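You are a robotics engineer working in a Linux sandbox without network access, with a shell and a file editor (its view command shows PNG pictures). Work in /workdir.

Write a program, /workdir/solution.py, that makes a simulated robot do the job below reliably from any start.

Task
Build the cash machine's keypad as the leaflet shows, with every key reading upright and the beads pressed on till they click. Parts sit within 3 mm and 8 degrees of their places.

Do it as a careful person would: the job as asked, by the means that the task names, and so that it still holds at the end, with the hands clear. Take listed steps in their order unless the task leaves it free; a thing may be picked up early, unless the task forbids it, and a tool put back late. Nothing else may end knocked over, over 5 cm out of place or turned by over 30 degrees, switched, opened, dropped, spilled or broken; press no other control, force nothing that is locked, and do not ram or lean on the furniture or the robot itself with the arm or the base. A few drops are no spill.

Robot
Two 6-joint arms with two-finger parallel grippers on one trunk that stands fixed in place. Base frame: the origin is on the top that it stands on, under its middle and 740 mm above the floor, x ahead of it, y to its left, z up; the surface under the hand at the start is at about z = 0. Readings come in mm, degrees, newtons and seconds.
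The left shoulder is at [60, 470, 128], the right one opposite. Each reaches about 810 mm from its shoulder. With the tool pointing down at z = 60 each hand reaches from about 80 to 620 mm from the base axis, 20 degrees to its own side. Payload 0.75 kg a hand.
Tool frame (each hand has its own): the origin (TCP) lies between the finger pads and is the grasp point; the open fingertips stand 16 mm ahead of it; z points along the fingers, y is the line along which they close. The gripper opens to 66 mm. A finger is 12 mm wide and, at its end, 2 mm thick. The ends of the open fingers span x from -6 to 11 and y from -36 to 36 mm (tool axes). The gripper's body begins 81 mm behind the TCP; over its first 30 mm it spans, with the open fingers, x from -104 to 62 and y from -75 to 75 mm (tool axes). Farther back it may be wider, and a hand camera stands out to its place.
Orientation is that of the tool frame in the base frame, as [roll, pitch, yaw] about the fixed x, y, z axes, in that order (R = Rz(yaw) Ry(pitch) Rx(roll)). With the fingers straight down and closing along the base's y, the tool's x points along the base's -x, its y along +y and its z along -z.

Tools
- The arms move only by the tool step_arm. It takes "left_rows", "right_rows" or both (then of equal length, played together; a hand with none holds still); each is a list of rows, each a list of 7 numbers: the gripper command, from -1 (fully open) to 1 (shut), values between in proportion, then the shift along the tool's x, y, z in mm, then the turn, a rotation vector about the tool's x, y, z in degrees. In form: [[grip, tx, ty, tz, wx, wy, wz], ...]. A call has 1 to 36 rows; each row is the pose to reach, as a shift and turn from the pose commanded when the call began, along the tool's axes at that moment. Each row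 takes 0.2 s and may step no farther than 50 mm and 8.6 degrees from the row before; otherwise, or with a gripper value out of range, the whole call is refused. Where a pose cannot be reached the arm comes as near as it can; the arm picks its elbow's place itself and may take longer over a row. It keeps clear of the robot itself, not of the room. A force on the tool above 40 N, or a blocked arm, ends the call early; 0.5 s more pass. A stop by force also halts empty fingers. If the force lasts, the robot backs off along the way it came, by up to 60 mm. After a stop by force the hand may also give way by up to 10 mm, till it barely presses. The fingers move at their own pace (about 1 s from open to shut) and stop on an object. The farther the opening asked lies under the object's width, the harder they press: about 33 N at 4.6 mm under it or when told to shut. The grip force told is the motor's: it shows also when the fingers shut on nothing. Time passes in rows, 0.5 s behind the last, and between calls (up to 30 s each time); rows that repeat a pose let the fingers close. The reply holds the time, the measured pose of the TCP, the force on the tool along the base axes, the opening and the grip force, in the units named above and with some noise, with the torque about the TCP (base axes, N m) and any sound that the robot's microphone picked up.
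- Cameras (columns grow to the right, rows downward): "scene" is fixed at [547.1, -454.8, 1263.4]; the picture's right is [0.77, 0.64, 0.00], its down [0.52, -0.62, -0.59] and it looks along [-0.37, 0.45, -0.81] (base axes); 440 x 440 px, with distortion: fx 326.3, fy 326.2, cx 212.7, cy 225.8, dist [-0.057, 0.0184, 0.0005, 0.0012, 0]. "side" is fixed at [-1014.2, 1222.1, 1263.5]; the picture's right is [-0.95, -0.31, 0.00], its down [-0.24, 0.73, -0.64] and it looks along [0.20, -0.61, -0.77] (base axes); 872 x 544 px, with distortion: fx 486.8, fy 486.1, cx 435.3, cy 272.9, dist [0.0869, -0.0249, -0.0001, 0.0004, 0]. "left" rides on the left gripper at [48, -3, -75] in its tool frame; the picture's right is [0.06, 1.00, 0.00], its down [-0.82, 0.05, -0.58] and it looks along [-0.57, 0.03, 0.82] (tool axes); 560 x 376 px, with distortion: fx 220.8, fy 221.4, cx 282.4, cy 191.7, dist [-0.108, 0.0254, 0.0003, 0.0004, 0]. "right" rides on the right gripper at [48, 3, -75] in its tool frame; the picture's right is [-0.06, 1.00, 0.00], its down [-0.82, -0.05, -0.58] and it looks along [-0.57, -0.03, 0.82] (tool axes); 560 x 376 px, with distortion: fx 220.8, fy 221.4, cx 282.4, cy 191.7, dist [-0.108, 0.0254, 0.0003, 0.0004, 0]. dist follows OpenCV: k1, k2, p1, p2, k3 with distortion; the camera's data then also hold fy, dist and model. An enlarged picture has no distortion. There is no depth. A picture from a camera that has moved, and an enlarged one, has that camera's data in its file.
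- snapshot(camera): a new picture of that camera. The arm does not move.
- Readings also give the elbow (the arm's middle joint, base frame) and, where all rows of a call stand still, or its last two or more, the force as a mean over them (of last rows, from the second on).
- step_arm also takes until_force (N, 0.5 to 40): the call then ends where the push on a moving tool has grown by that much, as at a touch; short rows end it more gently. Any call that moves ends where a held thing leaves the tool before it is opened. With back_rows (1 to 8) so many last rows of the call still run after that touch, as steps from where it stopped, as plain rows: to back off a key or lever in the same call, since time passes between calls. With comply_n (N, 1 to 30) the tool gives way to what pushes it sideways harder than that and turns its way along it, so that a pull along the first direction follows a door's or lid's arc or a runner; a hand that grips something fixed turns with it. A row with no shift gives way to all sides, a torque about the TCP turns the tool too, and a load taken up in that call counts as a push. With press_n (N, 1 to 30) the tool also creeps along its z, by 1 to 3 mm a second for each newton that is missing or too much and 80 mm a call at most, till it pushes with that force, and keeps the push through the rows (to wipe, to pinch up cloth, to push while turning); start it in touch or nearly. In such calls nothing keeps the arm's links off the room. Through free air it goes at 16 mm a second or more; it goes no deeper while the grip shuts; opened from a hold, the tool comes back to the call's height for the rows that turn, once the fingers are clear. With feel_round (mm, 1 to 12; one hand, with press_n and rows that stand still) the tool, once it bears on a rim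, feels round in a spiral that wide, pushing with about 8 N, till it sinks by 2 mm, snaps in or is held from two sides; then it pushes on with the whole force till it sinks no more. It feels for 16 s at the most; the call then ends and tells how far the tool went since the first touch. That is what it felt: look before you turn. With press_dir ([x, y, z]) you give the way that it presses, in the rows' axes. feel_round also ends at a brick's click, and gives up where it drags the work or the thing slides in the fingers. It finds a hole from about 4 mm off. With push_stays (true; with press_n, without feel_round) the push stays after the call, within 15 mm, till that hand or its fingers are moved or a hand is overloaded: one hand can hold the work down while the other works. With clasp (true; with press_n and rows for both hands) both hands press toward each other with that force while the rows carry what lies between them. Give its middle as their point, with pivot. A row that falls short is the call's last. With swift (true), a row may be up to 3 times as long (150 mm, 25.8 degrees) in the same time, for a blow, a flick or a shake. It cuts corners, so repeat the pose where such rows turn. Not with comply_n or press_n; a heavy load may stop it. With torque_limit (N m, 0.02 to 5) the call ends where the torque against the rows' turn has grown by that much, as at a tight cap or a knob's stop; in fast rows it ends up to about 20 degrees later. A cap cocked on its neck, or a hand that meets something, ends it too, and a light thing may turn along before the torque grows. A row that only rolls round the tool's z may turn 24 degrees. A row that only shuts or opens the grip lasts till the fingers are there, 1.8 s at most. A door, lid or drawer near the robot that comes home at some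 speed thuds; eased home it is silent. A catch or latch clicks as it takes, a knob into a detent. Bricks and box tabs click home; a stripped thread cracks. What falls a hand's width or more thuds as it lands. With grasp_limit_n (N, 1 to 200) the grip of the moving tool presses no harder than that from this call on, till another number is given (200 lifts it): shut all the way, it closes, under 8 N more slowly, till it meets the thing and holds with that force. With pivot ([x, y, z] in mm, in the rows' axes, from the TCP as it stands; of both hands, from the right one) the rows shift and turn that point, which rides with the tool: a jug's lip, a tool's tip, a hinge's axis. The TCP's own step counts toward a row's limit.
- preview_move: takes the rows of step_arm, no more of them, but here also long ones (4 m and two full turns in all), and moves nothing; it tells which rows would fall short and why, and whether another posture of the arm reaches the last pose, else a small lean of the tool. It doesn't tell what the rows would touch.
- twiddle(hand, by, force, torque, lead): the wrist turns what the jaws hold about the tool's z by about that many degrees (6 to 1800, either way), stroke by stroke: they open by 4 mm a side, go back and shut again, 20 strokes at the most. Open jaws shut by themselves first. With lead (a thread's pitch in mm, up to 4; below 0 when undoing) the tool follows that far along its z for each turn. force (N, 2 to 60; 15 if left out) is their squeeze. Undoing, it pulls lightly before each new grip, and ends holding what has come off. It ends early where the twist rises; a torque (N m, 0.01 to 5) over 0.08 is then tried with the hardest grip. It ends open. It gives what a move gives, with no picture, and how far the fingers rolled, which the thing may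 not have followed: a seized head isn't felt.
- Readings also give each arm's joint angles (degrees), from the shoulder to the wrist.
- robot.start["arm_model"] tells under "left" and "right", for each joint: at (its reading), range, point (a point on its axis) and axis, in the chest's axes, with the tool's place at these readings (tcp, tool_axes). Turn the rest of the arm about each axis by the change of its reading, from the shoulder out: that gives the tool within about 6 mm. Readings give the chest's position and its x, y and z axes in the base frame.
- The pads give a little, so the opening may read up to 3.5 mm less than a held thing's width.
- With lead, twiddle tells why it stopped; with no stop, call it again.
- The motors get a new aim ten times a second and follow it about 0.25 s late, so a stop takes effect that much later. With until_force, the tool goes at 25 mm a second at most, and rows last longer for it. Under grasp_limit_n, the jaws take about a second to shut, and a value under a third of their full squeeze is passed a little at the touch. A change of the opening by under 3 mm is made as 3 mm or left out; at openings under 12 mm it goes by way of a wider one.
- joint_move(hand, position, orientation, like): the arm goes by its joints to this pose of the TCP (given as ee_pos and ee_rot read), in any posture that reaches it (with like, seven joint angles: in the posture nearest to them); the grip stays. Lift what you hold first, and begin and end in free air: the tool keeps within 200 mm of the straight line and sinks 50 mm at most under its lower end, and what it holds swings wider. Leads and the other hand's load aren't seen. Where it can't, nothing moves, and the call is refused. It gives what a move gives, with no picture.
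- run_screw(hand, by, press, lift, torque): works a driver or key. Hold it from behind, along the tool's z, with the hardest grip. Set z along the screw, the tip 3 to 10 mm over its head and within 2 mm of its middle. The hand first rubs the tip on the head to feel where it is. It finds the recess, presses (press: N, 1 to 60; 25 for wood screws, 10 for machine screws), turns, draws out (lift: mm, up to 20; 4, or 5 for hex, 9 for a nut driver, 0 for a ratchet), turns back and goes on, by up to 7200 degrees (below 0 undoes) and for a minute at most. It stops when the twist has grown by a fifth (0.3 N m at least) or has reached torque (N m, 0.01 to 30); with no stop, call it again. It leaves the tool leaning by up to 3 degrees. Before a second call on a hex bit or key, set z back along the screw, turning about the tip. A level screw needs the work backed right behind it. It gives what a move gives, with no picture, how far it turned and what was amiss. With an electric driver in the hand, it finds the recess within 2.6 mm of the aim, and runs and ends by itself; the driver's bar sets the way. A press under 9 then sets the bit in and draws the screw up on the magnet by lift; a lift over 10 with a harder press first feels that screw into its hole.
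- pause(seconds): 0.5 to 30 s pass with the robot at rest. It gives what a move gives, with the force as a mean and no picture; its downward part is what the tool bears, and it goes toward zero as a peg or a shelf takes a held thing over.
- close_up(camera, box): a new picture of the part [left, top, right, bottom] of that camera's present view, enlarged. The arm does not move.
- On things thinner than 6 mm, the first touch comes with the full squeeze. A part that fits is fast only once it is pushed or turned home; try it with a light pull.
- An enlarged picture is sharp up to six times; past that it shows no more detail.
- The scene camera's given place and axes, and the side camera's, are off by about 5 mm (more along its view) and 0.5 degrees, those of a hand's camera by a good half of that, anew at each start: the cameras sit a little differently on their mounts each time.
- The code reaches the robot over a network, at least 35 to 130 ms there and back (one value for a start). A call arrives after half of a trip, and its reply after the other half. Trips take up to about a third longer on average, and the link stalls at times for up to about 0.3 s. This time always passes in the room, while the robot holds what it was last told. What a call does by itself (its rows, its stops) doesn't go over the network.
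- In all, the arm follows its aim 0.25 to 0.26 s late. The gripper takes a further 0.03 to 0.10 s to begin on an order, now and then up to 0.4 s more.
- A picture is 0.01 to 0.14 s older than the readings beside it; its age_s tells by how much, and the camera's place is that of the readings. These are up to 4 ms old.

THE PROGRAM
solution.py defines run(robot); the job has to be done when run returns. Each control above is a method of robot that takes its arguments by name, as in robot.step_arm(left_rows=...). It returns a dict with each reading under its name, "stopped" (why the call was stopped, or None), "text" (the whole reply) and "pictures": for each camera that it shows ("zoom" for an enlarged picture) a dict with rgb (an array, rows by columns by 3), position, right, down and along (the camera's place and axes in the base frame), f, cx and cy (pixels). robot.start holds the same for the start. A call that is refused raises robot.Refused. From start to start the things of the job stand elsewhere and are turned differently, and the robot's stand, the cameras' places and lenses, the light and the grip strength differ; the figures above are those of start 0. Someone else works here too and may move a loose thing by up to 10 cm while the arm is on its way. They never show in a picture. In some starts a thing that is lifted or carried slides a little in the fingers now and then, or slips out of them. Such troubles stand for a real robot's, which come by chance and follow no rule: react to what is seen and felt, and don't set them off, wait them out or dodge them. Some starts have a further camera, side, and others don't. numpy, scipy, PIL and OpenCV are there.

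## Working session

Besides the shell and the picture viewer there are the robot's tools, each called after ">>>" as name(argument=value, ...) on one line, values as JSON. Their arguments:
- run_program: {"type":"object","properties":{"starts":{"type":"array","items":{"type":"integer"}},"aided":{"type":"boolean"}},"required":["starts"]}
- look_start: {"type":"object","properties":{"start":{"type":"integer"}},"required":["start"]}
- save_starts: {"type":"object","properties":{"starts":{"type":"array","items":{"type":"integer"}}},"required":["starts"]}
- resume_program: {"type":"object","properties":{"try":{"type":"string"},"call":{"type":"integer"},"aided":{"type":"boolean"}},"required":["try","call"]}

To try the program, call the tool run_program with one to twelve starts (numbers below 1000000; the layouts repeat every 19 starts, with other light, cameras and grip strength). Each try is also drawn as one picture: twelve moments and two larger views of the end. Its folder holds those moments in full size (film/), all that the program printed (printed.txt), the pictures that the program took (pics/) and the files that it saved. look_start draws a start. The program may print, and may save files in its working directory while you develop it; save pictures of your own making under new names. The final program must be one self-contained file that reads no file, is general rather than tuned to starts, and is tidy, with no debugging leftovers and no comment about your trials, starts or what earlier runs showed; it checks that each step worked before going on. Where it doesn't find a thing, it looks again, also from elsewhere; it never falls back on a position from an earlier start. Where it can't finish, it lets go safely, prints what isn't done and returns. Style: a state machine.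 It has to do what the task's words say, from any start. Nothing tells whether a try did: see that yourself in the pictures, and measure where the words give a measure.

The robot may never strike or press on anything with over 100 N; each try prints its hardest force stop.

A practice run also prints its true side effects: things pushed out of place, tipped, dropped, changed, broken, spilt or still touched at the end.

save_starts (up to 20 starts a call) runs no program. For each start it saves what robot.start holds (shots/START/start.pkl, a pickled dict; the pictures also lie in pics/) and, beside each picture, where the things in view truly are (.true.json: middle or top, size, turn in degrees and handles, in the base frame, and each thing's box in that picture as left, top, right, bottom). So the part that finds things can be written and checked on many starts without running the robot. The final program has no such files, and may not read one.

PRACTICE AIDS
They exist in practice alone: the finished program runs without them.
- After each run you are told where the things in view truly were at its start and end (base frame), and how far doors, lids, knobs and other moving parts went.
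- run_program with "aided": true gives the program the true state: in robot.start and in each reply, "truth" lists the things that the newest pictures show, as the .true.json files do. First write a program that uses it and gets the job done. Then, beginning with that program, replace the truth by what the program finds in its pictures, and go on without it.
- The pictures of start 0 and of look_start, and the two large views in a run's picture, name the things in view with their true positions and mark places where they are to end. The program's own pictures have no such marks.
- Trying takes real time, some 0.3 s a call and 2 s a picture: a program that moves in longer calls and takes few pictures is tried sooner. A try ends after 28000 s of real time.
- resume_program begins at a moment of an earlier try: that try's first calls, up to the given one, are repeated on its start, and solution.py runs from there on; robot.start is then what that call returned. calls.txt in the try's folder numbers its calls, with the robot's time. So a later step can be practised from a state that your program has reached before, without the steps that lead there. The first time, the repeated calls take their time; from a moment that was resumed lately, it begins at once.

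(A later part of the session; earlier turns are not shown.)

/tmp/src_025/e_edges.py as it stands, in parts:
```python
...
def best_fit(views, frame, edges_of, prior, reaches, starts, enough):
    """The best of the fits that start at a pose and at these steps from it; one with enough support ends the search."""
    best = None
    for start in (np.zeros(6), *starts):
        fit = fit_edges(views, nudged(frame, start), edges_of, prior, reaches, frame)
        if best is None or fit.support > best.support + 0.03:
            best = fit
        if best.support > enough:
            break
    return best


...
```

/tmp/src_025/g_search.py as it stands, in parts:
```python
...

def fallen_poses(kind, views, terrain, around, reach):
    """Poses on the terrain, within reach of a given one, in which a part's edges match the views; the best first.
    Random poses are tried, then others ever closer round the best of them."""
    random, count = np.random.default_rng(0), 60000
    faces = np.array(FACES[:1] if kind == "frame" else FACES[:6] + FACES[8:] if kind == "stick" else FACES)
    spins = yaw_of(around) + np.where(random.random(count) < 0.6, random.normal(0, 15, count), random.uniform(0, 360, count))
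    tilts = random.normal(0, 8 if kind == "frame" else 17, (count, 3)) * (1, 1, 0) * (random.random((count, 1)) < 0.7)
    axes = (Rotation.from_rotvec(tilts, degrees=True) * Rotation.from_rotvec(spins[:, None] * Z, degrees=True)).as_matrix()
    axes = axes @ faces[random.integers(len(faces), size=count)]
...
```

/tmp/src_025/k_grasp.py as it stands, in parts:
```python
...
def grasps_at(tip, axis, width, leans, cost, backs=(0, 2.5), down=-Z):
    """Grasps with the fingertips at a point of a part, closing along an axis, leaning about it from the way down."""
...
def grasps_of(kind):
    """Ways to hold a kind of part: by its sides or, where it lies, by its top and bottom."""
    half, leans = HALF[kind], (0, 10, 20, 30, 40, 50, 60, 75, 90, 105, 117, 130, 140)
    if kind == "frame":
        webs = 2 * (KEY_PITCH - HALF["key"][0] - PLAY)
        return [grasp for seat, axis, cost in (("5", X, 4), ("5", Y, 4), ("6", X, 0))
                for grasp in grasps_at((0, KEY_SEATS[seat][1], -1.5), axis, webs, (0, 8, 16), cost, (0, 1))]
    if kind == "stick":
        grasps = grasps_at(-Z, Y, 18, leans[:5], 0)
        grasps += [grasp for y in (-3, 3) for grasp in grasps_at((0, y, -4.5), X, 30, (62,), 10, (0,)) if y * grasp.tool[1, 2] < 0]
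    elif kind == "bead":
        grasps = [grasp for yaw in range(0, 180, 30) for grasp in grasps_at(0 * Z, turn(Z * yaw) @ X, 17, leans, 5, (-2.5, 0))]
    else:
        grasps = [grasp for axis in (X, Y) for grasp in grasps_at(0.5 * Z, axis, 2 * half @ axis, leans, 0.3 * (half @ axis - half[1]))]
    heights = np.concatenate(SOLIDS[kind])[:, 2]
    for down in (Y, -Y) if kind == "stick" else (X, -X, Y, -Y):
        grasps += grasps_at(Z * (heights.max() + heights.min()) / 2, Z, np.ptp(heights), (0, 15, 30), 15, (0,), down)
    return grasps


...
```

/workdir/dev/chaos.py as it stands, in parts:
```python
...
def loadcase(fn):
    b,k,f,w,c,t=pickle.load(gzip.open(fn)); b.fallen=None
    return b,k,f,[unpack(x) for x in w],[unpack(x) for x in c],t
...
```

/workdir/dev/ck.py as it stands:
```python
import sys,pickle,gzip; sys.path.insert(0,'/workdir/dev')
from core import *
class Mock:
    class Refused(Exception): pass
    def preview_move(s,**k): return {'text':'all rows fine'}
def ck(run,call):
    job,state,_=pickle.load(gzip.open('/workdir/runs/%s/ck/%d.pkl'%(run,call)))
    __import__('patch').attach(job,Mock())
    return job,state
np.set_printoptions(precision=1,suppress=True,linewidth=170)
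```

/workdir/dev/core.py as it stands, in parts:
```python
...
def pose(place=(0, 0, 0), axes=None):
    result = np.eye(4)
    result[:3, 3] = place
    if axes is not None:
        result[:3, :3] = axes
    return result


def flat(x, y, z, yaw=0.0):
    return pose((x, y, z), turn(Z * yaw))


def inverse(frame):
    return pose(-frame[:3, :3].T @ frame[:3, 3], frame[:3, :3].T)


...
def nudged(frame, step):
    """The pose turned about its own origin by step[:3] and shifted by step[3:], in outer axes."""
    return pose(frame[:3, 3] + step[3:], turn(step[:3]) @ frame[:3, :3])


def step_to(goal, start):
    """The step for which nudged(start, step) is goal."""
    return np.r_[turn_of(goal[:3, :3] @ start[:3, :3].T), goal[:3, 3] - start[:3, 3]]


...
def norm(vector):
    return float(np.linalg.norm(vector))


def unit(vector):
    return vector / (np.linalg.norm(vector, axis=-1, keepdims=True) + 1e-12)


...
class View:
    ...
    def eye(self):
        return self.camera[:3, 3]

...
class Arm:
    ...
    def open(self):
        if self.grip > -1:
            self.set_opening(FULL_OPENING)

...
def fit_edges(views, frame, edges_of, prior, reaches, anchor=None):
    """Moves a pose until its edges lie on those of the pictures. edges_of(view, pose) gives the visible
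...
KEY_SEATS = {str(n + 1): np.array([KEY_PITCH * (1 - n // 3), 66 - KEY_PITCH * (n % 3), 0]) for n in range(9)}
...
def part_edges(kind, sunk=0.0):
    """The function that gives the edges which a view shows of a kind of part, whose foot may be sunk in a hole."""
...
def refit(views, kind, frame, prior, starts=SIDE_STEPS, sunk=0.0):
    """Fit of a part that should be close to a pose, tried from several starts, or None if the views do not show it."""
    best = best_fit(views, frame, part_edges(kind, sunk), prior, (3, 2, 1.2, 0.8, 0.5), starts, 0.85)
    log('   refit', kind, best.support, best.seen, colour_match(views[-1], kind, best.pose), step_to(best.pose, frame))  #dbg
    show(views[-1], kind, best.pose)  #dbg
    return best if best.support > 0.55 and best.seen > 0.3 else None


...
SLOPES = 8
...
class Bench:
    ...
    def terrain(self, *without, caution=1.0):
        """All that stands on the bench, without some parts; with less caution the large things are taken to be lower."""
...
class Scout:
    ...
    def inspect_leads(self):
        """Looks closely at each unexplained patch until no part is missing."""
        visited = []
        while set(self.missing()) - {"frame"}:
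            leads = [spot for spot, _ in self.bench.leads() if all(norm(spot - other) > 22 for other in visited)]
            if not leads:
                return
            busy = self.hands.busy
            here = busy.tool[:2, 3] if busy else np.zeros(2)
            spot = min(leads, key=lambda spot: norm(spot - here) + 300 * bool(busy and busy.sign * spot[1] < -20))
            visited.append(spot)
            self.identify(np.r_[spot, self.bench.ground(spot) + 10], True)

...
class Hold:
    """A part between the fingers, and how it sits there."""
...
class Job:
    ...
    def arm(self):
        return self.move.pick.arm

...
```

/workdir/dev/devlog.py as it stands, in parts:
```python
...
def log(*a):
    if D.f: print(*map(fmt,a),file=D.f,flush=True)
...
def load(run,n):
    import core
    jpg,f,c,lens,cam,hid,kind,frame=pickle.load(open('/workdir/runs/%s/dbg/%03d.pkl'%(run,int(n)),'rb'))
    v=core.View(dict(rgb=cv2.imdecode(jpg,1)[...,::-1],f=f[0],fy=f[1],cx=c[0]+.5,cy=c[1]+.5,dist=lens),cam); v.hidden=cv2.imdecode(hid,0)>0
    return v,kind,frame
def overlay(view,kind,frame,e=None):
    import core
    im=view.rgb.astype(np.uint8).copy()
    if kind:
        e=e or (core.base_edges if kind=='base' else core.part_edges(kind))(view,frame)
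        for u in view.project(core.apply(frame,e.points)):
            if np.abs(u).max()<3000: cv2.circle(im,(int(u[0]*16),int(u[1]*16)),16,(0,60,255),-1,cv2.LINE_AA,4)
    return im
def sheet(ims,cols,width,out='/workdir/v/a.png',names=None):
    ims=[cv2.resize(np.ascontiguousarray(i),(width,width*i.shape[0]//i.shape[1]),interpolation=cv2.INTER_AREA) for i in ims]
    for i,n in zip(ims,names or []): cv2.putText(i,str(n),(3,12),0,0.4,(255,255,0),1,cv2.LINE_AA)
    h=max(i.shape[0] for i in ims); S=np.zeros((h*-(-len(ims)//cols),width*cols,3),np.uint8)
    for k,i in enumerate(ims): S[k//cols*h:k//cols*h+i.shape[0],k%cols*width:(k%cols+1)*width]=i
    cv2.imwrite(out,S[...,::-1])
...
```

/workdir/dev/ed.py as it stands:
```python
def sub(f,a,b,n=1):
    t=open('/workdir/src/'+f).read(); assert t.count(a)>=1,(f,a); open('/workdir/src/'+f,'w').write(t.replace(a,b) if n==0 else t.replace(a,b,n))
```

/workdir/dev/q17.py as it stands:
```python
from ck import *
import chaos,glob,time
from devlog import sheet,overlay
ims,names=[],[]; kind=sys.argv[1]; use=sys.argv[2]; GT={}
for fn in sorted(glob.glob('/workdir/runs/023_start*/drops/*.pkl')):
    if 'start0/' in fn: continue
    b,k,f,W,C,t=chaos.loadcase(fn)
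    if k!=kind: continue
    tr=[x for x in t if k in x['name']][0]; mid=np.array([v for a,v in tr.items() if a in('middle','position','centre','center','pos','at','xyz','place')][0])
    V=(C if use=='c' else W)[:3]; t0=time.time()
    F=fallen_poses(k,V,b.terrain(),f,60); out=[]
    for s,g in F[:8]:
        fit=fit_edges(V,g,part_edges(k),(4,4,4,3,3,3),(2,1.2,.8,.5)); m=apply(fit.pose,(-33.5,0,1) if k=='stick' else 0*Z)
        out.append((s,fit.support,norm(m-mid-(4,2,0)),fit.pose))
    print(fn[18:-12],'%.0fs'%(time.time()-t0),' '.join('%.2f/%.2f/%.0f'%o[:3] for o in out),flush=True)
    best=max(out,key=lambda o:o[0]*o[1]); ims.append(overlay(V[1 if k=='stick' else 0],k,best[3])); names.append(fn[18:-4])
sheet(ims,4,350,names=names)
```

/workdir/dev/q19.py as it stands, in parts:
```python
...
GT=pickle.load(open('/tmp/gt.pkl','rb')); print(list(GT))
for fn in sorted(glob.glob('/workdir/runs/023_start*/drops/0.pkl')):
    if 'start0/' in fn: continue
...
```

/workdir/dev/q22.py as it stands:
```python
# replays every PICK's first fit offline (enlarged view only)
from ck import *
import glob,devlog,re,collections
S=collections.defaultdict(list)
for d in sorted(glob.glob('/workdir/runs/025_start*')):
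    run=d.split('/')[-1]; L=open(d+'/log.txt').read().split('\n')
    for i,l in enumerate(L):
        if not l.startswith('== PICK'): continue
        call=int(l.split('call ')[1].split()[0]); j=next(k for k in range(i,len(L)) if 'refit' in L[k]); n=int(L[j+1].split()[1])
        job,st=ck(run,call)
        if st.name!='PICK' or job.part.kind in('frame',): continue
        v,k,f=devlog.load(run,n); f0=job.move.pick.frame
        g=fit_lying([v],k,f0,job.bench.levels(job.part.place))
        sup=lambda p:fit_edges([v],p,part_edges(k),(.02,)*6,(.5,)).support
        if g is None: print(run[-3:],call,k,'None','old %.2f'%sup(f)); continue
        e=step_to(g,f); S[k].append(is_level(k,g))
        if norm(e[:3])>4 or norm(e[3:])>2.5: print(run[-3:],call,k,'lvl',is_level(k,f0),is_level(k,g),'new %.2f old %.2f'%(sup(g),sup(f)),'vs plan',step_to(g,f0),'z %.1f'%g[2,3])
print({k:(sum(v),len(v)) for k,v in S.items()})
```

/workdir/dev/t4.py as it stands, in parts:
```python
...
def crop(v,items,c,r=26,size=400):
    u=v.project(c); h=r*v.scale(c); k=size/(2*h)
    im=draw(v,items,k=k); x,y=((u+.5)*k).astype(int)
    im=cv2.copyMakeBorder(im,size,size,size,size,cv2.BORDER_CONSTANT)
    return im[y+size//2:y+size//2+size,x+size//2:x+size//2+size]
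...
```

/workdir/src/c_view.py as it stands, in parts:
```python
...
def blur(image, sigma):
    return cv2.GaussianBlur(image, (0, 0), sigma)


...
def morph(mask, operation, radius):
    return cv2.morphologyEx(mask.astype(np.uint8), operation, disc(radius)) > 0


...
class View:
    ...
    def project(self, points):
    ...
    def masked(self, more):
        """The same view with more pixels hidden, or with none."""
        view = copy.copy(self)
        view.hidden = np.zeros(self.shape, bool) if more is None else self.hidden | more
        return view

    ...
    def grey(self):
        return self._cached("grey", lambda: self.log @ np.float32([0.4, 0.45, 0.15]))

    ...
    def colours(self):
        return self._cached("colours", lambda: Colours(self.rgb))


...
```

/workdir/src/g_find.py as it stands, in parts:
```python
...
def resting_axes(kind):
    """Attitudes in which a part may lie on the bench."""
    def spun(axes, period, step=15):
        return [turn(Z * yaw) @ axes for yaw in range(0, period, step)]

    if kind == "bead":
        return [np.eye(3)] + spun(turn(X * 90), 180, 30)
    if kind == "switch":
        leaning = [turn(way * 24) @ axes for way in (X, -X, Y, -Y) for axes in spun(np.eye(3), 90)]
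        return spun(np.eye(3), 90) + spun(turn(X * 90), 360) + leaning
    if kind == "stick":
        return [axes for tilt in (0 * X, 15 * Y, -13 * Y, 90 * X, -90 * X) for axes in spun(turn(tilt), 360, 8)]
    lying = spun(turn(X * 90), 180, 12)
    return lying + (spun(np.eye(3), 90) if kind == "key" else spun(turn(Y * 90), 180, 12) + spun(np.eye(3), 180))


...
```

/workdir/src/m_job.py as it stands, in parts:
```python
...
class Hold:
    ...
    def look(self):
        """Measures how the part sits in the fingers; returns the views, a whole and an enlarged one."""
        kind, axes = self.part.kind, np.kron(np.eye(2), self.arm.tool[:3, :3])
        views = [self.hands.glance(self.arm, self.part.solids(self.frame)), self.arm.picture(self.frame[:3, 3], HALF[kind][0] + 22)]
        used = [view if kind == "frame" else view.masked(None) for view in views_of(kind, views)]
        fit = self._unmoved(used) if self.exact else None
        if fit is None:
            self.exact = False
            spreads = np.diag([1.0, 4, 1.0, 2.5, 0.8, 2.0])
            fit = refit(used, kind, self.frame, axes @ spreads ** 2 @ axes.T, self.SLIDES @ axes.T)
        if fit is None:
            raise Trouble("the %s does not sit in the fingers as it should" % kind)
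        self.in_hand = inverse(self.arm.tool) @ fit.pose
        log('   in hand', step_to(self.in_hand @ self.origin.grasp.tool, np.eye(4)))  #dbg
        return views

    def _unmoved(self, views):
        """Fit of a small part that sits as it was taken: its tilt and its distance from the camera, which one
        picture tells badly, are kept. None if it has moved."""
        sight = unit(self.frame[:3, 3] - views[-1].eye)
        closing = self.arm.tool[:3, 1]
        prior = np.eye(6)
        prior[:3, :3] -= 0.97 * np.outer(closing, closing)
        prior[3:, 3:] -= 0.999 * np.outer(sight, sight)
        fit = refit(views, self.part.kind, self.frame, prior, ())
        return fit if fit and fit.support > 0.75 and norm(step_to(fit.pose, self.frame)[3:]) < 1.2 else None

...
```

View /workdir/v/a.png

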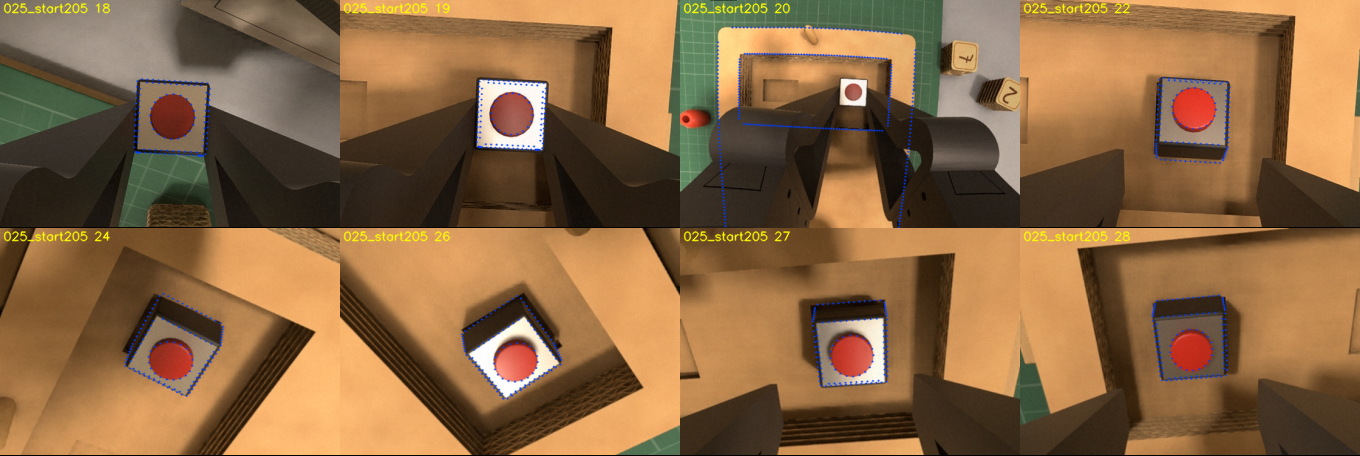

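```bash
cd /workdir/dev; python3 - <<'EOF'
from ck import *
import devlog
job,st=ck('025_start205',130); h=job.hold
v,k,f=devlog.load('025_start205',19); v=v.masked(None)
tool=v.camera@inverse(h.arm.mount); f0=tool@h.in_hand
sight=unit(f0[:3,3]-v.eye); closing=tool[:3,1]
prior=np.eye(6); prior[:3,:3]-=0.97*np.outer(closing,closing); prior[3:,3:]-=0.999*np.outer(sight,sight)
for reaches in ((3,2,1.2,.8,.5),(1.2,.8,.5)):
    fit=fit_edges([v],f0,part_edges(k),prior,reaches); print(fit.support,step_to(fit.pose,f0))
axes=np.kron(np.eye(2),tool[:3,:3]); sp=np.diag([1.0,4,1.0,2.5,.8,2.0])
for s in [np.zeros(6),*(np.array(Hold.SLIDES)@axes.T)]:
    fit=fit_edges([v],nudged(f0,s),part_edges(k),axes@sp**2@axes.T,(3,2,1.2,.8,.5),f0); print('%.2f'%fit.support,step_to(fit.pose,f0))
im=devlog.overlay(v,k,f0); v2,_,f2=devlog.load('025_start205',18)
c=v.project(f0[:3,3]).astype(int); crop=lambda im:im[c[1]-100:c[1]+100,c[0]-100:c[0]+100]
devlog.sheet([crop(im),crop(v.rgb.astype(np.uint8)),crop(devlog.overlay(v2,k,f2))],3,420)
EOF
```

```text
0.8660714285714286 [-0.   0.1  0.2  0.   0.   0. ]
0.8660714285714286 [-0.   0.1  0.2  0.   0.   0. ]
0.60 [ 1.9 -0.5  0.2 -0.3 -0.7 -7.8]
0.60 [ 1.9 -0.5  0.2 -0.3 -0.7 -7.8]
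0.34 [ 1.6 -1.7 -0.1 -0.1 -4.2 -7.4]
0.48 [ 0.8 -0.2  0.1  0.3  3.1 -3.5]
0.57 [ 0.4 -0.9  0.2 -0.2 -0.9 -8. ]
0.57 [ 0.4 -0.9  0.2 -0.2 -0.9 -8. ]
0.57 [ 0.8 -0.8  0.2 -0.2 -0.8 -8. ]
0.63 [-0.3 -0.3  0.2 -0.3 -1.  -8.2]
```

View /workdir/v/a.png

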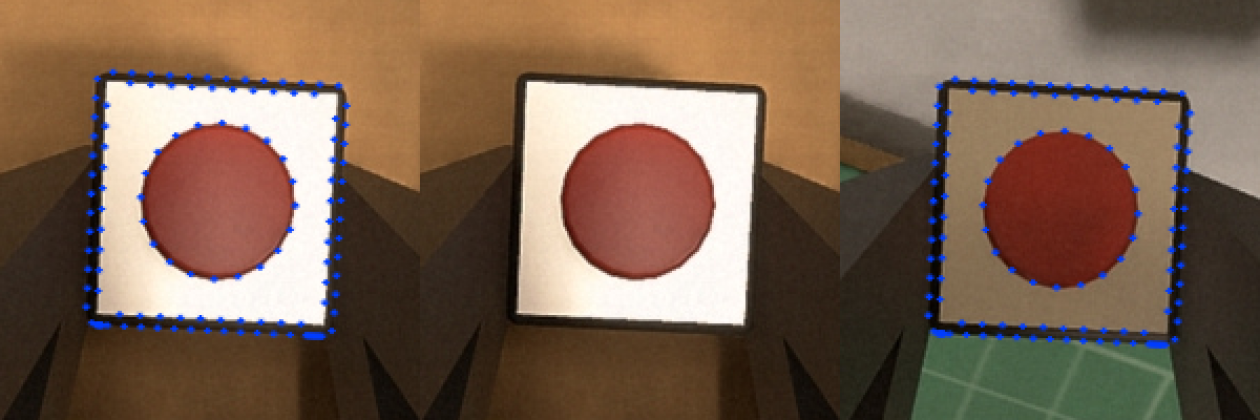

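```bash
cd /workdir; cat > /tmp/e4.py <<'EOF'
from ed import sub
sub('e_edges.py','''    """The best of the fits that start at a pose and at these steps from it; one with enough support ends the search."""
    best = None
    for start in (np.zeros(6), *starts):
        fit = fit_edges(views, nudged(frame, start), edges_of, prior, reaches, frame)
        if best is None or fit.support > best.support + 0.03:
            best = fit
        if best.support > enough:
            break
    return best
''','''    """The best of the fits that start at a pose, searching far and near, and at these steps from it;
    one with enough support ends the search."""
    best = fit_edges(views, frame, edges_of, prior, reaches)
    for start, searches in [(np.zeros(6), reaches[-2:])] + [(start, reaches) for start in starts]:
        if best.support > enough:
            break
        fit = fit_edges(views, nudged(frame, start), edges_of, prior, searches, frame)
        if fit.support > best.support + 0.03:
            best = fit
    return best
''')
EOF
cd dev; PYTHONPATH=. python3 /tmp/e4.py; cd ..; sh dev/build.sh; cd dev; python3 q22.py | grep -v "None\|bead"; cd ..; for s in 208 209 210 212; do echo "-- $s"; awk '/^== SURVEY/{n++} n>=2&&/^== SURVEY/{print prev; print} /^==/{prev=$0}' runs/025_start$s/log.txt; done; grep -h "^CHECK" runs/025*/log.txt | grep -v "switch" | awk '$(NF-6)>0' | wc -l
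```

```text
205 157 switch lvl True True new 0.71 old 0.93 vs plan [-0.   0.   0.7  0.1  2.7 -0. ] z 23.0
205 194 switch lvl False False new 0.83 old 0.73 vs plan [ 0.9 -1.  -0.2 -0.3  0.3 -0.4] z 20.5
205 471 key lvl False False new 0.55 old 0.53 vs plan [-2.   1.3  0.9  4.5  0.9 -1. ] z 38.8
205 520 key lvl False True new 1.00 old 0.75 vs plan [  6.3  -2.3  -0.4  -3.8   6.9 -19.2] z 18.5
205 607 key lvl False True new 1.00 old 0.81 vs plan [  0.1   0.4  -0.   -7.8  -3.3 -20.9] z 18.5
208 164 switch lvl False False new 0.92 old 0.79 vs plan [ 0.5  2.2 -0.2  0.8  0.2 -0.6] z 8.7
209 408 key lvl False True new 0.99 old 0.78 vs plan [ -0.8   0.2   0.3   3.2  -7.5 -21. ] z 18.5
209 850 key lvl True True new 1.00 old 0.89 vs plan [-0.  -0.   0.1  2.   4.1  0. ] z 18.5
210 157 switch lvl True True new 0.98 old 0.79 vs plan [-0.   0.   0.1  0.   0.1 -0. ] z 14.0
214 184 stick lvl False True new 0.92 old 0.89 vs plan [ 0.   0.3 -0.4 -1.1 -1.  -1.5] z 17.0
214 219 stick lvl True True new 0.95 old 0.98 vs plan [-0.   0.  -0.5  0.1 -0.2 -0. ] z 17.0
216 186 stick lvl True True new 0.94 old 0.94 vs plan [-0.   0.   0.   0.3  0.8 -0. ] z 15.5
-- 208
== CHOOSE None call 123 t 170 cpu 26
== SURVEY switch call 123 t 170 cpu 26
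== CHOOSE 5 call 494 t 712 cpu 68
== SURVEY 5 call 494 t 712 cpu 68
-- 209
== CHOOSE 1 call 474 t 562 cpu 58
== SURVEY 1 call 474 t 562 cpu 58
-- 210
== CHOOSE 2 call 493 t 770 cpu 91
== SURVEY 2 call 493 t 770 cpu 91
-- 212
== CHOOSE None call 128 t 186 cpu 23
== SURVEY switch call 128 t 186 cpu 23
35
```

```bash
cd /workdir; for s in 208 212; do echo "-- $s"; awk '/^== PICK/{exit} /identify|found|shapes|^==|stick/' runs/025_start$s/log.txt | sed 's/np.float64//g; s/ yaw.*tilt/ t/; s/  found//; s/ identify/\nI/' | tr '\n' ' ' | sed 's/ I /\nI /g' | cut -c1-170; echo; done
```

```text
-- 208
== SURVEY None call 4 t 4 cpu 0 
I [144.0 -56.0 10.0]  key 7 [144.4 -56.5 10.5] t 0.00 
I [224.0 -82.0 18.0]  key 2 [220.3 -80.7 18.5] t 0.00 
I [500.0 -18.0 10.0] 
I [524.0 20.0 10.0]    shapes [('key', (0.84))]  key None [525.0 22.7 13.0] t 90.01 
I [246.0 -300.0 18.0]  key 5 [245.1 -299.8 18.5] t 0.00 
I [232.0 -362.0 18.0]  confirm confirm [252.2 -379.7 18.5] t 0.00 
I [256.0 170.0 18.0]  key 1 [254.2 169.2 18.5] t 0.00 
I [390.0 166.0 18.0]    shapes [('bead', (0.75))]  bead None [389.4 166.1 15.5] t 0.00 
I [446.0 164.0 18.0]    shapes [('bead', (0.76))]  bead None [444.5 163.2 15.5] t 0.00 
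I [458.0 218.0 18.0]    shapes [('stick', (0.58))]    stick [0.86, 0.35, 0.32, 0.44]  stick stick [444.4 217.4 15.4] t 0.03 
I [364.0 250.0 18.0]  cancel cancel [361.3 271.3 18.5] t 0.00 
I [282.0 284.0 18.0]  key 3 [281.4 285.3 18.5] t 0.00 
I [312.0 362.0 18.0]  key 6 [309.4 360.2 18.5] t 0.00 
I [492.0 320.0 18.0]  key 4 [484.4 319.3 18.5] t 0.00 
I [500.0 260.0 10.0]  key 8 [497.3 261.2 18.5] t 0.00 
I [492.0 190.0 18.0]    shapes [('bead', (0.79))]  bead None [491.3 190.2 15.5] t 0.00 == CHOOSE None call 123 t 170 cpu 26 == SURVEY switch call 123 t 170 cpu 26 
I [512.0 -8.0 10.0]    shapes [('switch', (0.59))]  switch switch [511.3 -8.6 9.3] t 25.63 == CHOOSE switch call 164 t 222 cpu 30 

-- 212
== SURVEY None call 4 t 4 cpu 1 
I [146.0 -184.0 10.0]  key 7 [144.8 -182.4 10.5] t 0.00 
I [144.0 -242.0 10.0]  key 2 [143.4 -241.2 10.5] t 0.00 
I [278.0 -388.0 18.0]  key 5 [276.2 -385.4 18.5] t 0.00 
I [246.0 -438.0 18.0]  confirm confirm [239.2 -433.5 18.5] t 0.00 
I [452.0 -128.0 18.0] 
I [518.0 -114.0 10.0]    shapes [('bead', (0.83))]  bead None [520.1 -114.5 8.4] t 90.00 
I [516.0 -36.0 10.0]    shapes [('bead', (0.73))]  bead None [515.6 -36.5 7.5] t 0.00 
I [464.0 -4.0 18.0]    shapes [('switch', (0.53))]  switch switch [464.5 -4.5 14.0] t 0.00 
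I [246.0 -64.0 18.0]  cancel cancel [217.3 -52.3 18.0] t 24.74 
I [228.0 54.0 18.0]  key 3 [226.5 54.1 18.5] t 0.00 
I [276.0 164.0 18.0]  key 6 [275.3 163.7 18.5] t 0.00 
I [384.0 114.0 18.0]    shapes [('stick', (0.69))]    stick [0.81, 0.36, 0.36, 0.45]  stick stick [446.4 114.6 15.4] t 0.04 
I [448.0 180.0 18.0]  key 4 [444.4 178.7 18.5] t 0.00 
I [526.0 146.0 10.0]    shapes [('key', (0.86))]  key None [524.7 146.3 13.0] t 89.99 
I [352.0 184.0 18.0]  key 8 [352.3 183.6 18.5] t 0.00 
I [380.0 70.0 18.0]  key 9 [379.3 69.5 18.5] t 0.00 == CHOOSE None call 128 t 186 cpu 23 == SURVEY switch call 128 t 186 cpu 23 
I [474.0 -210.0 18.0]    shapes [('bead', (0.7))]  bead None [474.5 -209.3 15.5] t 0.00 == CHOOSE switch call 170 t 241 cpu 28 
```

```bash
cd /workdir; grep -l "left the tool\|leaves the tool\|slipped\|thud" runs/*/log.txt; grep -h "STOPPED" runs/*/log.txt | cut -c1-170 | sed 's/row [0-9]*/row N/' | sort | uniq -c; grep -h SOUND runs/*/log.txt | sort | uniq -c;  n=$(grep -n "STOPPED" runs/019_start6/log.txt | head -1 | cut -d: -f1); sed -n "$((n-16)),$((n+14))p" runs/019_start6/log.txt | grep -v "  pic\|TEXT" | cut -c1-170
```

```text
runs/019_start16/log.txt
runs/019_start6/log.txt
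runs/023_start0/log.txt
      1    STOPPED stopped in row N (left hand): the force on the tool passed its limit at 40 N (the readings are from after the stop); the commanded pose is now the measured one
      1    STOPPED stopped in row N (left hand): the held thing left the tool; the commanded pose is now the measured one
      2    STOPPED stopped in row N (right hand): the held thing left the tool; the commanded pose is now the measured one
      1    SOUND ['heard: pop']
     58    SOUND ['heard: snap']
CHECK stick 0 [-0.1 -0.3 -0.2 -0.4 -0.4 -0.5]
== CHOOSE stick call 192 t 264 cpu 38
 move frame right final cost 1.10 lean 0.00 0.49 gaps 7 7 caution 1.00
== PICK frame call 192 t 264 cpu 39
   err left 0 17 [15.2 -5.6 4.3 -15.8 -3.6 14.6] [-0.8 0.4 0.1]
   err right 0 17 [-1.3 0.5 -1.3 1.0 -0.8 -2.3] [1.1 0.2 0.3]
   plate 0.00 0.00 [0.0 0.0 0.0 0.0 0.0 0.0]
   glance right False [0.0 0.0 0.0 0.0 0.0 0.0] [32.0 5.0 113.0 2.0 63.0 123.0]
   refit frame 0.77 0.62 0.75 [0.5 0.3 -0.1 0.2 -0.4 0.5]
   err right 0 4 [-1.6 -1.8 2.0 4.0 -2.0 -2.9] [-0.4 0.0 0.2]
   err right 0 4 [0.6 -2.2 0.8 -1.1 2.8 2.3] [-1.0 -0.6 1.0]
   err right 0 2 [0.1 -0.2 -0.3 -0.4 -0.9 2.2] [0.5 0.2 0.2]
   at grasp [0.0 -0.1 -0.2 0.5 0.2 0.2]
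   shut 47.50 48.80
   STOPPED stopped in row 6 (right hand): the held thing left the tool; the commanded pose is now the measured one
TROUBLE a move of the right arm was cut short
== RECOVER frame call 202 t 286 cpu 40
   recover 0.00 [357.2 -264.9 45.2]
   err right 0 6 [0.7 0.3 3.5 -0.4 -2.1 0.6] [-1.2 -0.4 -1.8]
== CHOOSE frame call 204 t 289 cpu 40
== SURVEY frame call 204 t 289 cpu 40
   err right 0 17 [-4.3 -4.7 2.8 1.7 -2.1 -5.6] [-0.7 -1.2 0.3]
   err left 0 2 [11.4 -0.8 5.5 -10.8 -2.3 9.8] [-1.0 0.8 -2.4]
   err left 0 10 [-0.2 -8.3 2.0 3.4 -4.2 0.1] [0.3 1.2 0.8]
   err left 0 4 [2.7 4.8 -1.0 -4.7 0.3 0.5] [0.6 -1.1 -1.3]
   err left 0 4 [0.4 0.3 3.2 -0.2 -0.1 2.7] [-0.9 0.6 -1.8]
   err left 0 4 [1.3 2.0 2.4 -1.5 0.1 1.8] [-0.4 0.5 -2.7]
   err left 0 8 [-2.3 7.3 -10.2 1.6 9.0 -1.5] [-0.5 -1.6 -0.9]
```

```bash
cd /workdir; python3 - <<'EOF'
import re,glob,numpy as np,collections
np.set_printoptions(precision=1,suppress=True,linewidth=170)
n=0
for fn in sorted(glob.glob('runs/0[12][1569]_*/log.txt')):
    L=[l.rstrip() for l in open(fn) if not re.match(r'   err|   TEXT|      pic|   settled|   glance|   plate',l)]
    v=lambda l:np.array(l[l.index('[')+1:l.index(']')].split(),float)
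    for i,l in enumerate(L):
        if l.startswith('=='): st=l.split(' t ')[0]; downs=0
        if l.startswith('   shut'): prev=np.zeros(6); n+=1
        if l.startswith('   down'): downs+=1
        if 'in hand' in l and not downs:
            h=v(l); d=h-prev; prev=h
            if np.linalg.norm(d[3:])>2.8 or np.linalg.norm(d[:3])>5: print(fn[5:-8],st,L[i-1].split()[1:3],d)
print(n)
EOF
```

```text
016_start0 == STAGE 6 call 589 ['key', '0.89'] [-0.5 -5.1 -0.2  0.6 -0.1 -0.4]
019_start1 == PICK switch call 250 ['switch', '0.92'] [ 0.4 -6.6  0.4  1.4  0.1 -0.7]
019_start13 == SEAT bead 2 call 289 ['bead', '0.68'] [-0.2 -9.2 -0.2  2.3  0.  -0.7]
019_start13 == PICK bead 3 call 336 ['bead', '0.96'] [-0.5 -1.2 -0.1  1.6 -0.  -3.1]
019_start14 == PICK stick call 154 ['stick', '0.96'] [ 0.3 -0.  -0.1 -0.   0.  -2.9]
019_start14 == PICK bead 3 call 307 ['bead', '0.81'] [ 0.2 -1.9 -0.4  2.4 -0.2 -2.6]
019_start16 == PICK stick call 167 ['stick', '0.91'] [-0.   0.9 -0.2  7.  -0.1  1.2]
019_start2 == SEAT bead 3 call 466 ['bead', '0.82'] [-0.6  4.2  0.  -2.7 -0.5  2.4]
019_start2 == PICK 4 call 600 ['key', '0.99'] [ 0.2  6.4 -0.3 -1.8  0.1 -2.1]
019_start3 == PICK bead 1 call 259 ['bead', '0.96'] [-0.8  7.   0.3 -1.7 -0.2  0.2]
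019_start3 == PICK cancel call 858 ['cancel', '0.98'] [ 0.6  6.2  1.6 -1.  -0.   0.1]
019_start5 == PICK stick call 174 ['stick', '0.73'] [ 2.   5.   0.3 -4.3 -0.1  1.4]
019_start5 == PICK bead 2 call 432 ['bead', '0.72'] [-0.4  8.8  0.2 -3.5 -0.3  2.3]
019_start5 == PICK bead 3 call 466 ['bead', '0.96'] [-0.6  3.6 -1.   3.5 -0.3 -2.9]
019_start6 == PICK bead 1 call 268 ['bead', '0.99'] [ 0.1  5.   0.2 -0.1  0.  -1. ]
019_start6 == PICK bead 2 call 321 ['bead', '0.75'] [-0.7 10.1 -0.1 -2.5 -0.3  2.7]
019_start6 == SEAT bead 2 call 336 ['bead', '0.91'] [  0.4 -11.    0.2   2.3   0.   -0.5]
019_start6 == PICK bead 3 call 357 ['bead', '0.94'] [-0.3 -0.8 -0.  -3.5 -0.1 -3.4]
019_start8 == STAGE switch call 155 ['switch', '0.89'] [ 0.8 14.4 -0.4  0.4 -0.3 -6.7]
019_start8 == PICK 1 call 417 ['key', '0.85'] [ 2.6  6.7 -0.8 -3.   0.3  3.4]
019_start8 == SEAT 1 call 427 ['key', '0.94'] [ 2.1  9.4  0.6 -2.2  0.4 -1. ]
021_start13 == SEAT bead 3 call 349 ['bead', '0.88'] [-1.5 -1.9 -0.1  1.5 -0.1 -2.5]
025_start202 == SEAT bead 2 call 286 ['bead', '0.71'] [ 0.1 -6.1  0.1  0.9  0.   0.6]
025_start205 == SEAT switch call 130 ['switch', '0.64'] [ 0.5  0.3  0.  -3.4  0.5  7.5]
025_start205 == PICK switch call 157 ['switch', '0.94'] [ 0.4  3.8  0.1 -2.5  0.   2.6]
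025_start205 == PICK switch call 202 ['switch', '0.87'] [-1.4 -9.8  0.1  0.4 -0.4  3.3]
025_start205 == PICK bead 2 call 330 ['bead', '0.96'] [ 0.7  5.1 -0.1 -0.7  0.1  0.7]
025_start205 == SEAT bead 3 call 417 ['bead', '0.76'] [ 0.9 -6.5  0.2  1.7  0.2 -0.6]
025_start207 == SEAT bead 2 call 253 ['bead', '0.75'] [ 0.9 14.7  0.2 -4.6  0.2  1.9]
025_start209 == SEAT bead 1 call 266 ['bead', '0.65'] [-0.8 -7.3  0.   1.6  0.   1.7]
025_start209 == SEAT bead 1 call 266 ['bead', '0.84'] [-0.2  7.   0.2 -1.7 -0.1 -1.2]
025_start210 == PICK bead 2 call 333 ['bead', '0.96'] [ 1.3  1.5 -0.1  0.6  0.3 -4.9]
025_start212 == PICK 3 call 532 ['key', '0.97'] [ 1.7  0.  -0.2  0.6  0.4 -4.2]
025_start213 == PICK switch call 130 ['switch', '0.98'] [-0.1 -4.4 -0.1  1.1 -0.   2.6]
025_start213 == STAGE switch call 145 ['switch', '0.99'] [ 0.   5.  -0.3 -2.   0.   1. ]
025_start213 == PICK bead 3 call 395 ['bead', '0.92'] [ -0.5 -10.9  -1.1   2.7   0.1   0.9]
025_start213 == PICK 3 call 538 ['key', '0.99'] [-0.3 -0.1  0.2 -0.2 -0.2 -3.1]
025_start214 == PICK stick call 219 ['stick', '0.57'] [-0.6  0.  -0.5 -2.9 -0.2  1.1]
025_start214 == PICK bead 2 call 389 ['bead', '0.69'] [-0.3  5.2 -0.  -1.6 -0.1  0.3]
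025_start215 == PICK bead 3 call 291 ['bead', '0.72'] [-0.1  5.6 -0.1 -2.  -0.1  2.5]
485
```

```bash
cd /workdir; cat > /tmp/e5.py <<'EOF'
from ed import sub
sub('m_job.py','''        if fit is None:
            self.exact = False
            spreads = np.diag([1.0, 4, 1.0, 2.5, 0.8, 2.0])
            fit = refit(used, kind, self.frame, axes @ spreads ** 2 @ axes.T, self.SLIDES @ axes.T)
''','''        if fit is None or fit.support < 0.75:
            spreads = np.diag([1.0, 4, 1.0, 2.5, 0.8, 2.0])
            free = refit(used, kind, self.frame, axes @ spreads ** 2 @ axes.T, self.SLIDES @ axes.T)
            if free and (fit is None or free.support > fit.support + 0.15):
                fit, self.exact = free, False
''')
sub('m_job.py','''fit if fit and fit.support > 0.75 and norm''','''fit if fit and norm''')
EOF
cd dev; PYTHONPATH=. python3 /tmp/e5.py; cd ..; sh dev/build.sh; cd dev; python3 q17.py frame w
```

```text
start15 25s 0.13/0.64/38 0.13/0.51/35 0.12/0.61/35 0.12/0.64/38 0.12/0.64/38 0.12/0.57/35 0.12/0.64/38 0.12/0.53/35
start18 23s 0.12/0.28/108 0.12/0.29/108 0.12/0.20/94 0.12/0.28/108 0.12/0.26/107 0.12/0.26/106 0.12/0.28/108 0.12/0.34/40
start31 23s 0.18/0.56/8 0.18/0.81/7 0.18/0.56/8 0.18/0.81/7 0.18/0.56/8 0.18/0.81/7 0.18/0.56/8 0.17/0.56/8
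start36 22s 0.21/0.74/7 0.21/0.50/8 0.20/0.74/7 0.19/0.74/7 0.19/0.74/7 0.19/0.74/7 0.19/0.74/7 0.19/0.52/5
start45 23s 0.23/0.86/4 0.23/0.86/4 0.22/0.86/4 0.20/0.86/4 0.20/0.86/4 0.20/0.86/4 0.19/0.86/4 0.19/0.86/4
start49 23s 0.21/0.66/1 0.21/0.66/1 0.21/0.66/1 0.20/0.66/1 0.20/0.66/1 0.20/0.66/1 0.20/0.66/1 0.20/0.66/1
start85 23s 0.15/0.68/39 0.15/0.90/3 0.15/0.68/39 0.14/0.67/37 0.14/0.68/39 0.14/0.67/37 0.14/0.67/37 0.14/0.67/39
```

View /workdir/v/a.png

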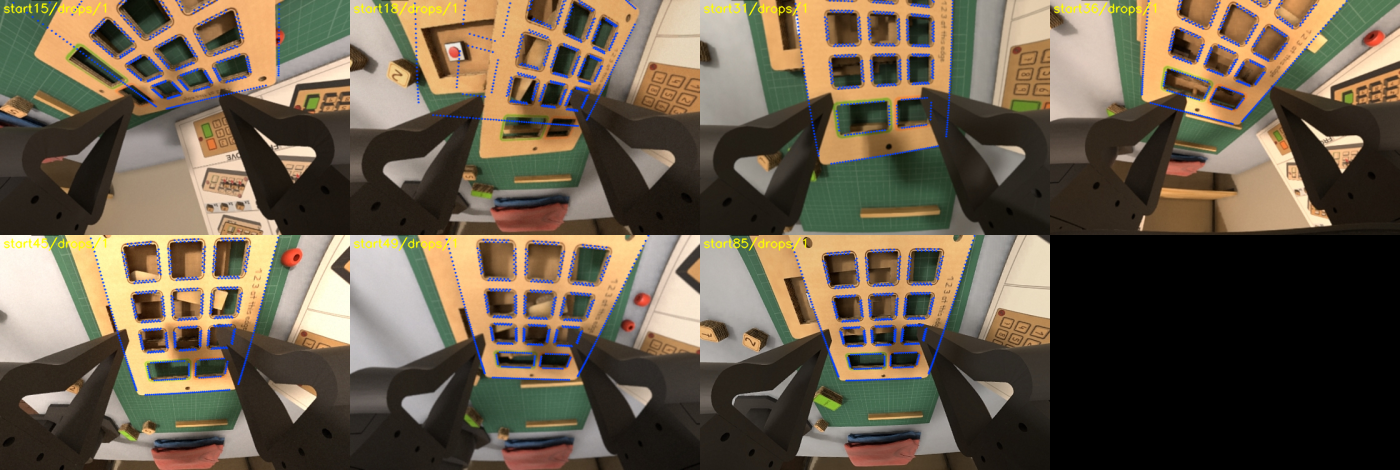

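```bash
cd /workdir; cat > /tmp/e6.py <<'EOF'
from ed import sub
sub('g_search.py','''def fallen_poses(''','''def fallen_poses(''')
t=open('/workdir/src/g_search.py').read()
t+='''

def fit_frame(views, frame):
    """Of the frame's poses that have the square holes much where a given one has some, the fit with the most support."""
    rivals = [frame @ flat(*(KEY_SEATS[name][:2]), 0, yaw) @ pose(-KEY_SEATS["5"])
              for name in "123456789" for yaw in range(0, 360, 90)]
    fits = [fit_edges(views, rival, frame_edges, (3, 3, 3, 3, 3, 3), (3, 1.5, 1.0)) for rival in rivals]
    return max(fits, key=lambda fit: fit.support * min(fit.seen, 0.4))


def fit_fallen(kind, views, terrain, around):
    """The best fit of a part that has fallen from a pose, or None if none is convincing."""
    guesses = []
    for _, frame in fallen_poses(kind, views, terrain, around, 60):
        if len(guesses) < 25 and all(norm(step_to(frame, other) * (0.3, 0.3, 0.3, 1, 1, 1)) > 5 for other in guesses):
            guesses.append(frame)
    fits = [fit_edges(views, frame, part_edges(kind), (4, 4, 4, 3, 3, 3), (3, 2, 1.2, 0.8, 0.5)) for frame in guesses]
    fits.sort(key=lambda fit: -fit.support * min(fit.seen, 0.4))
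    log('   fallen', kind, [round(float(fit.support), 2) for fit in fits[:6]])  #dbg
    if kind in ("stick", "frame"):
        fits = [(fit_stick if kind == "stick" else fit_frame)(views, fit.pose) for fit in fits[:3]]
    return max(fits, key=lambda fit: fit.support)
'''
open('/workdir/src/g_search.py','w').write(t)
sub('k_grasp.py','''    elif kind == "bead":
        grasps = [grasp for yaw''','''        grasps += grasps_at(-2 * Z, X, 30, (135,), 10, (0,))
    elif kind == "bead":
        grasps = [grasp for yaw''')
sub('g_find.py','(0 * X, 15 * Y, -13 * Y, 90 * X, -90 * X)','(0 * X, 15 * Y, -13 * Y, 90 * X, -90 * X, 180 * X)')
EOF
cd dev; PYTHONPATH=. python3 /tmp/e6.py; cd ..; sh dev/build.sh; cd dev; cat > q23.py <<'EOF'
from ck import *
import chaos,glob,time,core
from devlog import sheet,overlay
ims,names=[],[]; kind=sys.argv[1]; GT=pickle.load(open('/tmp/gt.pkl','rb'))
for fn in sorted(glob.glob('/workdir/runs/023_start*/drops/*.pkl')):
    if 'start0/' in fn: continue
    b,k,f,W,C,t=chaos.loadcase(fn)
    if k!=kind: continue
    V=(C if k=='stick' else W)[:3]; t0=time.time()
    fit=fit_fallen(k,V,b.terrain(),f)
    print(fn[18:-12],'%.0fs %.2f %.2f'%(time.time()-t0,fit.support,fit.seen),step_to(fit.pose,GT[fn]),flush=True)
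    ims.append(overlay(V[1],k,fit.pose)); names.append(fn[18:-4])
    if norm(step_to(fit.pose,GT[fn]))>5: GT[fn+'x']=fit.pose
pickle.dump(GT,open('/tmp/gt_%s.pkl'%kind,'wb'))
sheet(ims,4,350,names=names,out='/workdir/v/%s.png'%kind)
EOF
(python3 q23.py stick > /tmp/o1 2>&1 &  python3 q23.py frame > /tmp/o2 2>&1; wait); cat /tmp/o1 /tmp/o2
```

```text
start15 16s 0.58 0.95 [ -20.6 -136.6    6.8   52.8  -12.3   20.5]
start18 17s 0.77 1.00 [-0.  0. -0. -0.  0. -0.]
start31 16s 0.70 0.83 [-0.1  0.1 -0.  -0.   0.   0. ]
start36 15s 0.41 0.34 [-53.2  25.6 -87.9  59.8 -59.  -13.5]
start45 17s 0.70 0.85 [-0.4  0.1  0.   0.  -0.   0. ]
start49 17s 0.75 1.00 [ 0.1  0.  -0.  -0.  -0.   0. ]
start85 16s 0.70 0.85 [ 1.  -0.3  0.1  0.   0.1 -0. ]
start15 30s 0.82 0.72 [ 0. -0. -0.  0.  0. -0.]
start18 28s 0.74 0.79 [-0.  -0.  -0.  -0.  -0.1  0. ]
start31 30s 0.81 0.76 [-0.   0.  -0.  -0.1  0.1  0.1]
start36 23s 0.74 0.74 [-0.   0.  -0.  -0.   0.1 -0.1]
start45 20s 0.86 0.80 [ 0.  -0.  -0.   0.1 -0.1  0. ]
start49 22s 0.67 0.82 [-0.2 -0.2  0.   0.2 -0.2  0.4]
start85 24s 0.90 0.79 [ 0.  -0.  -0.   0.1 -0.  -0. ]
```

View /workdir/v/stick.png

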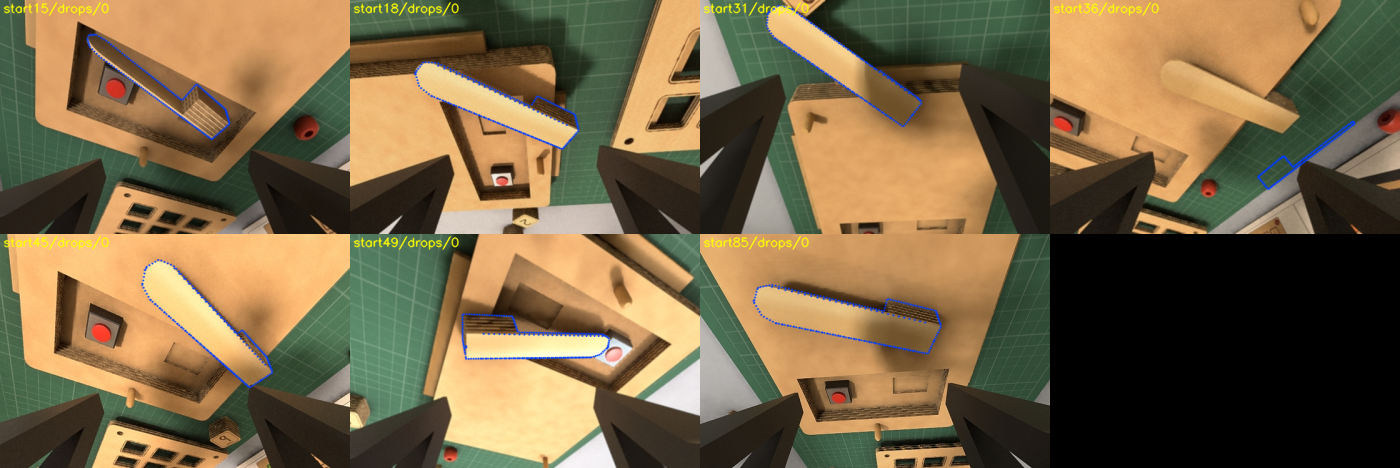

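```bash
cd /workdir/dev; cat > q24.py <<'EOF'
from ck import *
import chaos,glob,time,core
from devlog import sheet
def mk(sg,tint,lo,rel):
    def edge_distances(view, scale):
        sigma = max(0.8, sg * scale)
        layers = blur(view.grey[..., None] + tint * (view.log - view.grey[..., None]), sigma)
        right, down = (cv2.Sobel(layers, -1, *order) * sigma for order in ((1, 0), (0, 1)))
        weak = max(lo, rel*1000*np.percentile(np.hypot(right, down).max(-1)[~view.hidden],30))
        edges = cv2.Canny((1000 * right).astype(np.int16), (1000 * down).astype(np.int16), weak, 2*weak, L2gradient=True) > 0
        edges &= morph(~view.colours.mat, cv2.MORPH_DILATE, 2) & ~view.hidden
        normal = np.arctan2(blur(2 * (right * down).sum(-1), sigma), blur((right ** 2 - down ** 2).sum(-1), sigma)) / 2
        return np.array([cv2.distanceTransform((~edges | (np.abs(np.cos(normal - np.pi * k / SLOPES)) > 0.3)).astype(np.uint8),cv2.DIST_L2, 3) for k in range(SLOPES)]) / scale
    return edge_distances
GT=pickle.load(open('/tmp/gt_stick.pkl','rb')); f15='/workdir/runs/023_start15/drops/0.pkl'; GT[f15]=GT[f15+'x']
for var in eval(sys.argv[1]):
    core.edge_distances=mk(*var); out=[]
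    for fn in sorted(glob.glob('/workdir/runs/023_start*/drops/0.pkl')):
        if 'start0/' in fn: continue
        b,k,f,W,C,t=chaos.loadcase(fn)
        for V in (C[:3],C[1:]):
            fit=fit_fallen(k,V,b.terrain(),f); out.append('%s%.2f'%('+' if norm(step_to(fit.pose,GT[fn]))<9 else '-',fit.support))
    print(var,' '.join(out),flush=True)
EOF
(timeout 570 python3 q24.py "[(.35,3,130,0),(.5,3,100,3)]" > /tmp/o1 2>&1 &  timeout 570 python3 q24.py "[(.35,2,100,3),(.5,2,130,4)]" > /tmp/o2 2>&1; wait); cat /tmp/o1 /tmp/o2
```

```text
(0.35, 3, 130, 0) +0.58 -0.46 +0.77 +0.79 +0.70 +0.71 -0.41 -0.49 +0.70 +0.82 +0.75 +0.62 +0.70 +0.51
(0.5, 3, 100, 3) +0.52 +0.73 +0.77 +0.79 +0.70 +0.71 +0.69 +0.64 +0.70 +0.82 +0.75 +0.63 +0.70 +0.51
(0.35, 2, 100, 3) +0.70 -0.48 +0.77 +0.79 +0.70 +0.71 +0.69 +0.64 +0.70 +0.82 +0.75 +0.62 +0.69 +0.51
(0.5, 2, 130, 4) +0.70 +0.73 +0.77 +0.79 +0.70 +0.71 +0.69 +0.64 +0.70 +0.83 +0.75 +0.62 +0.70 +0.51
```

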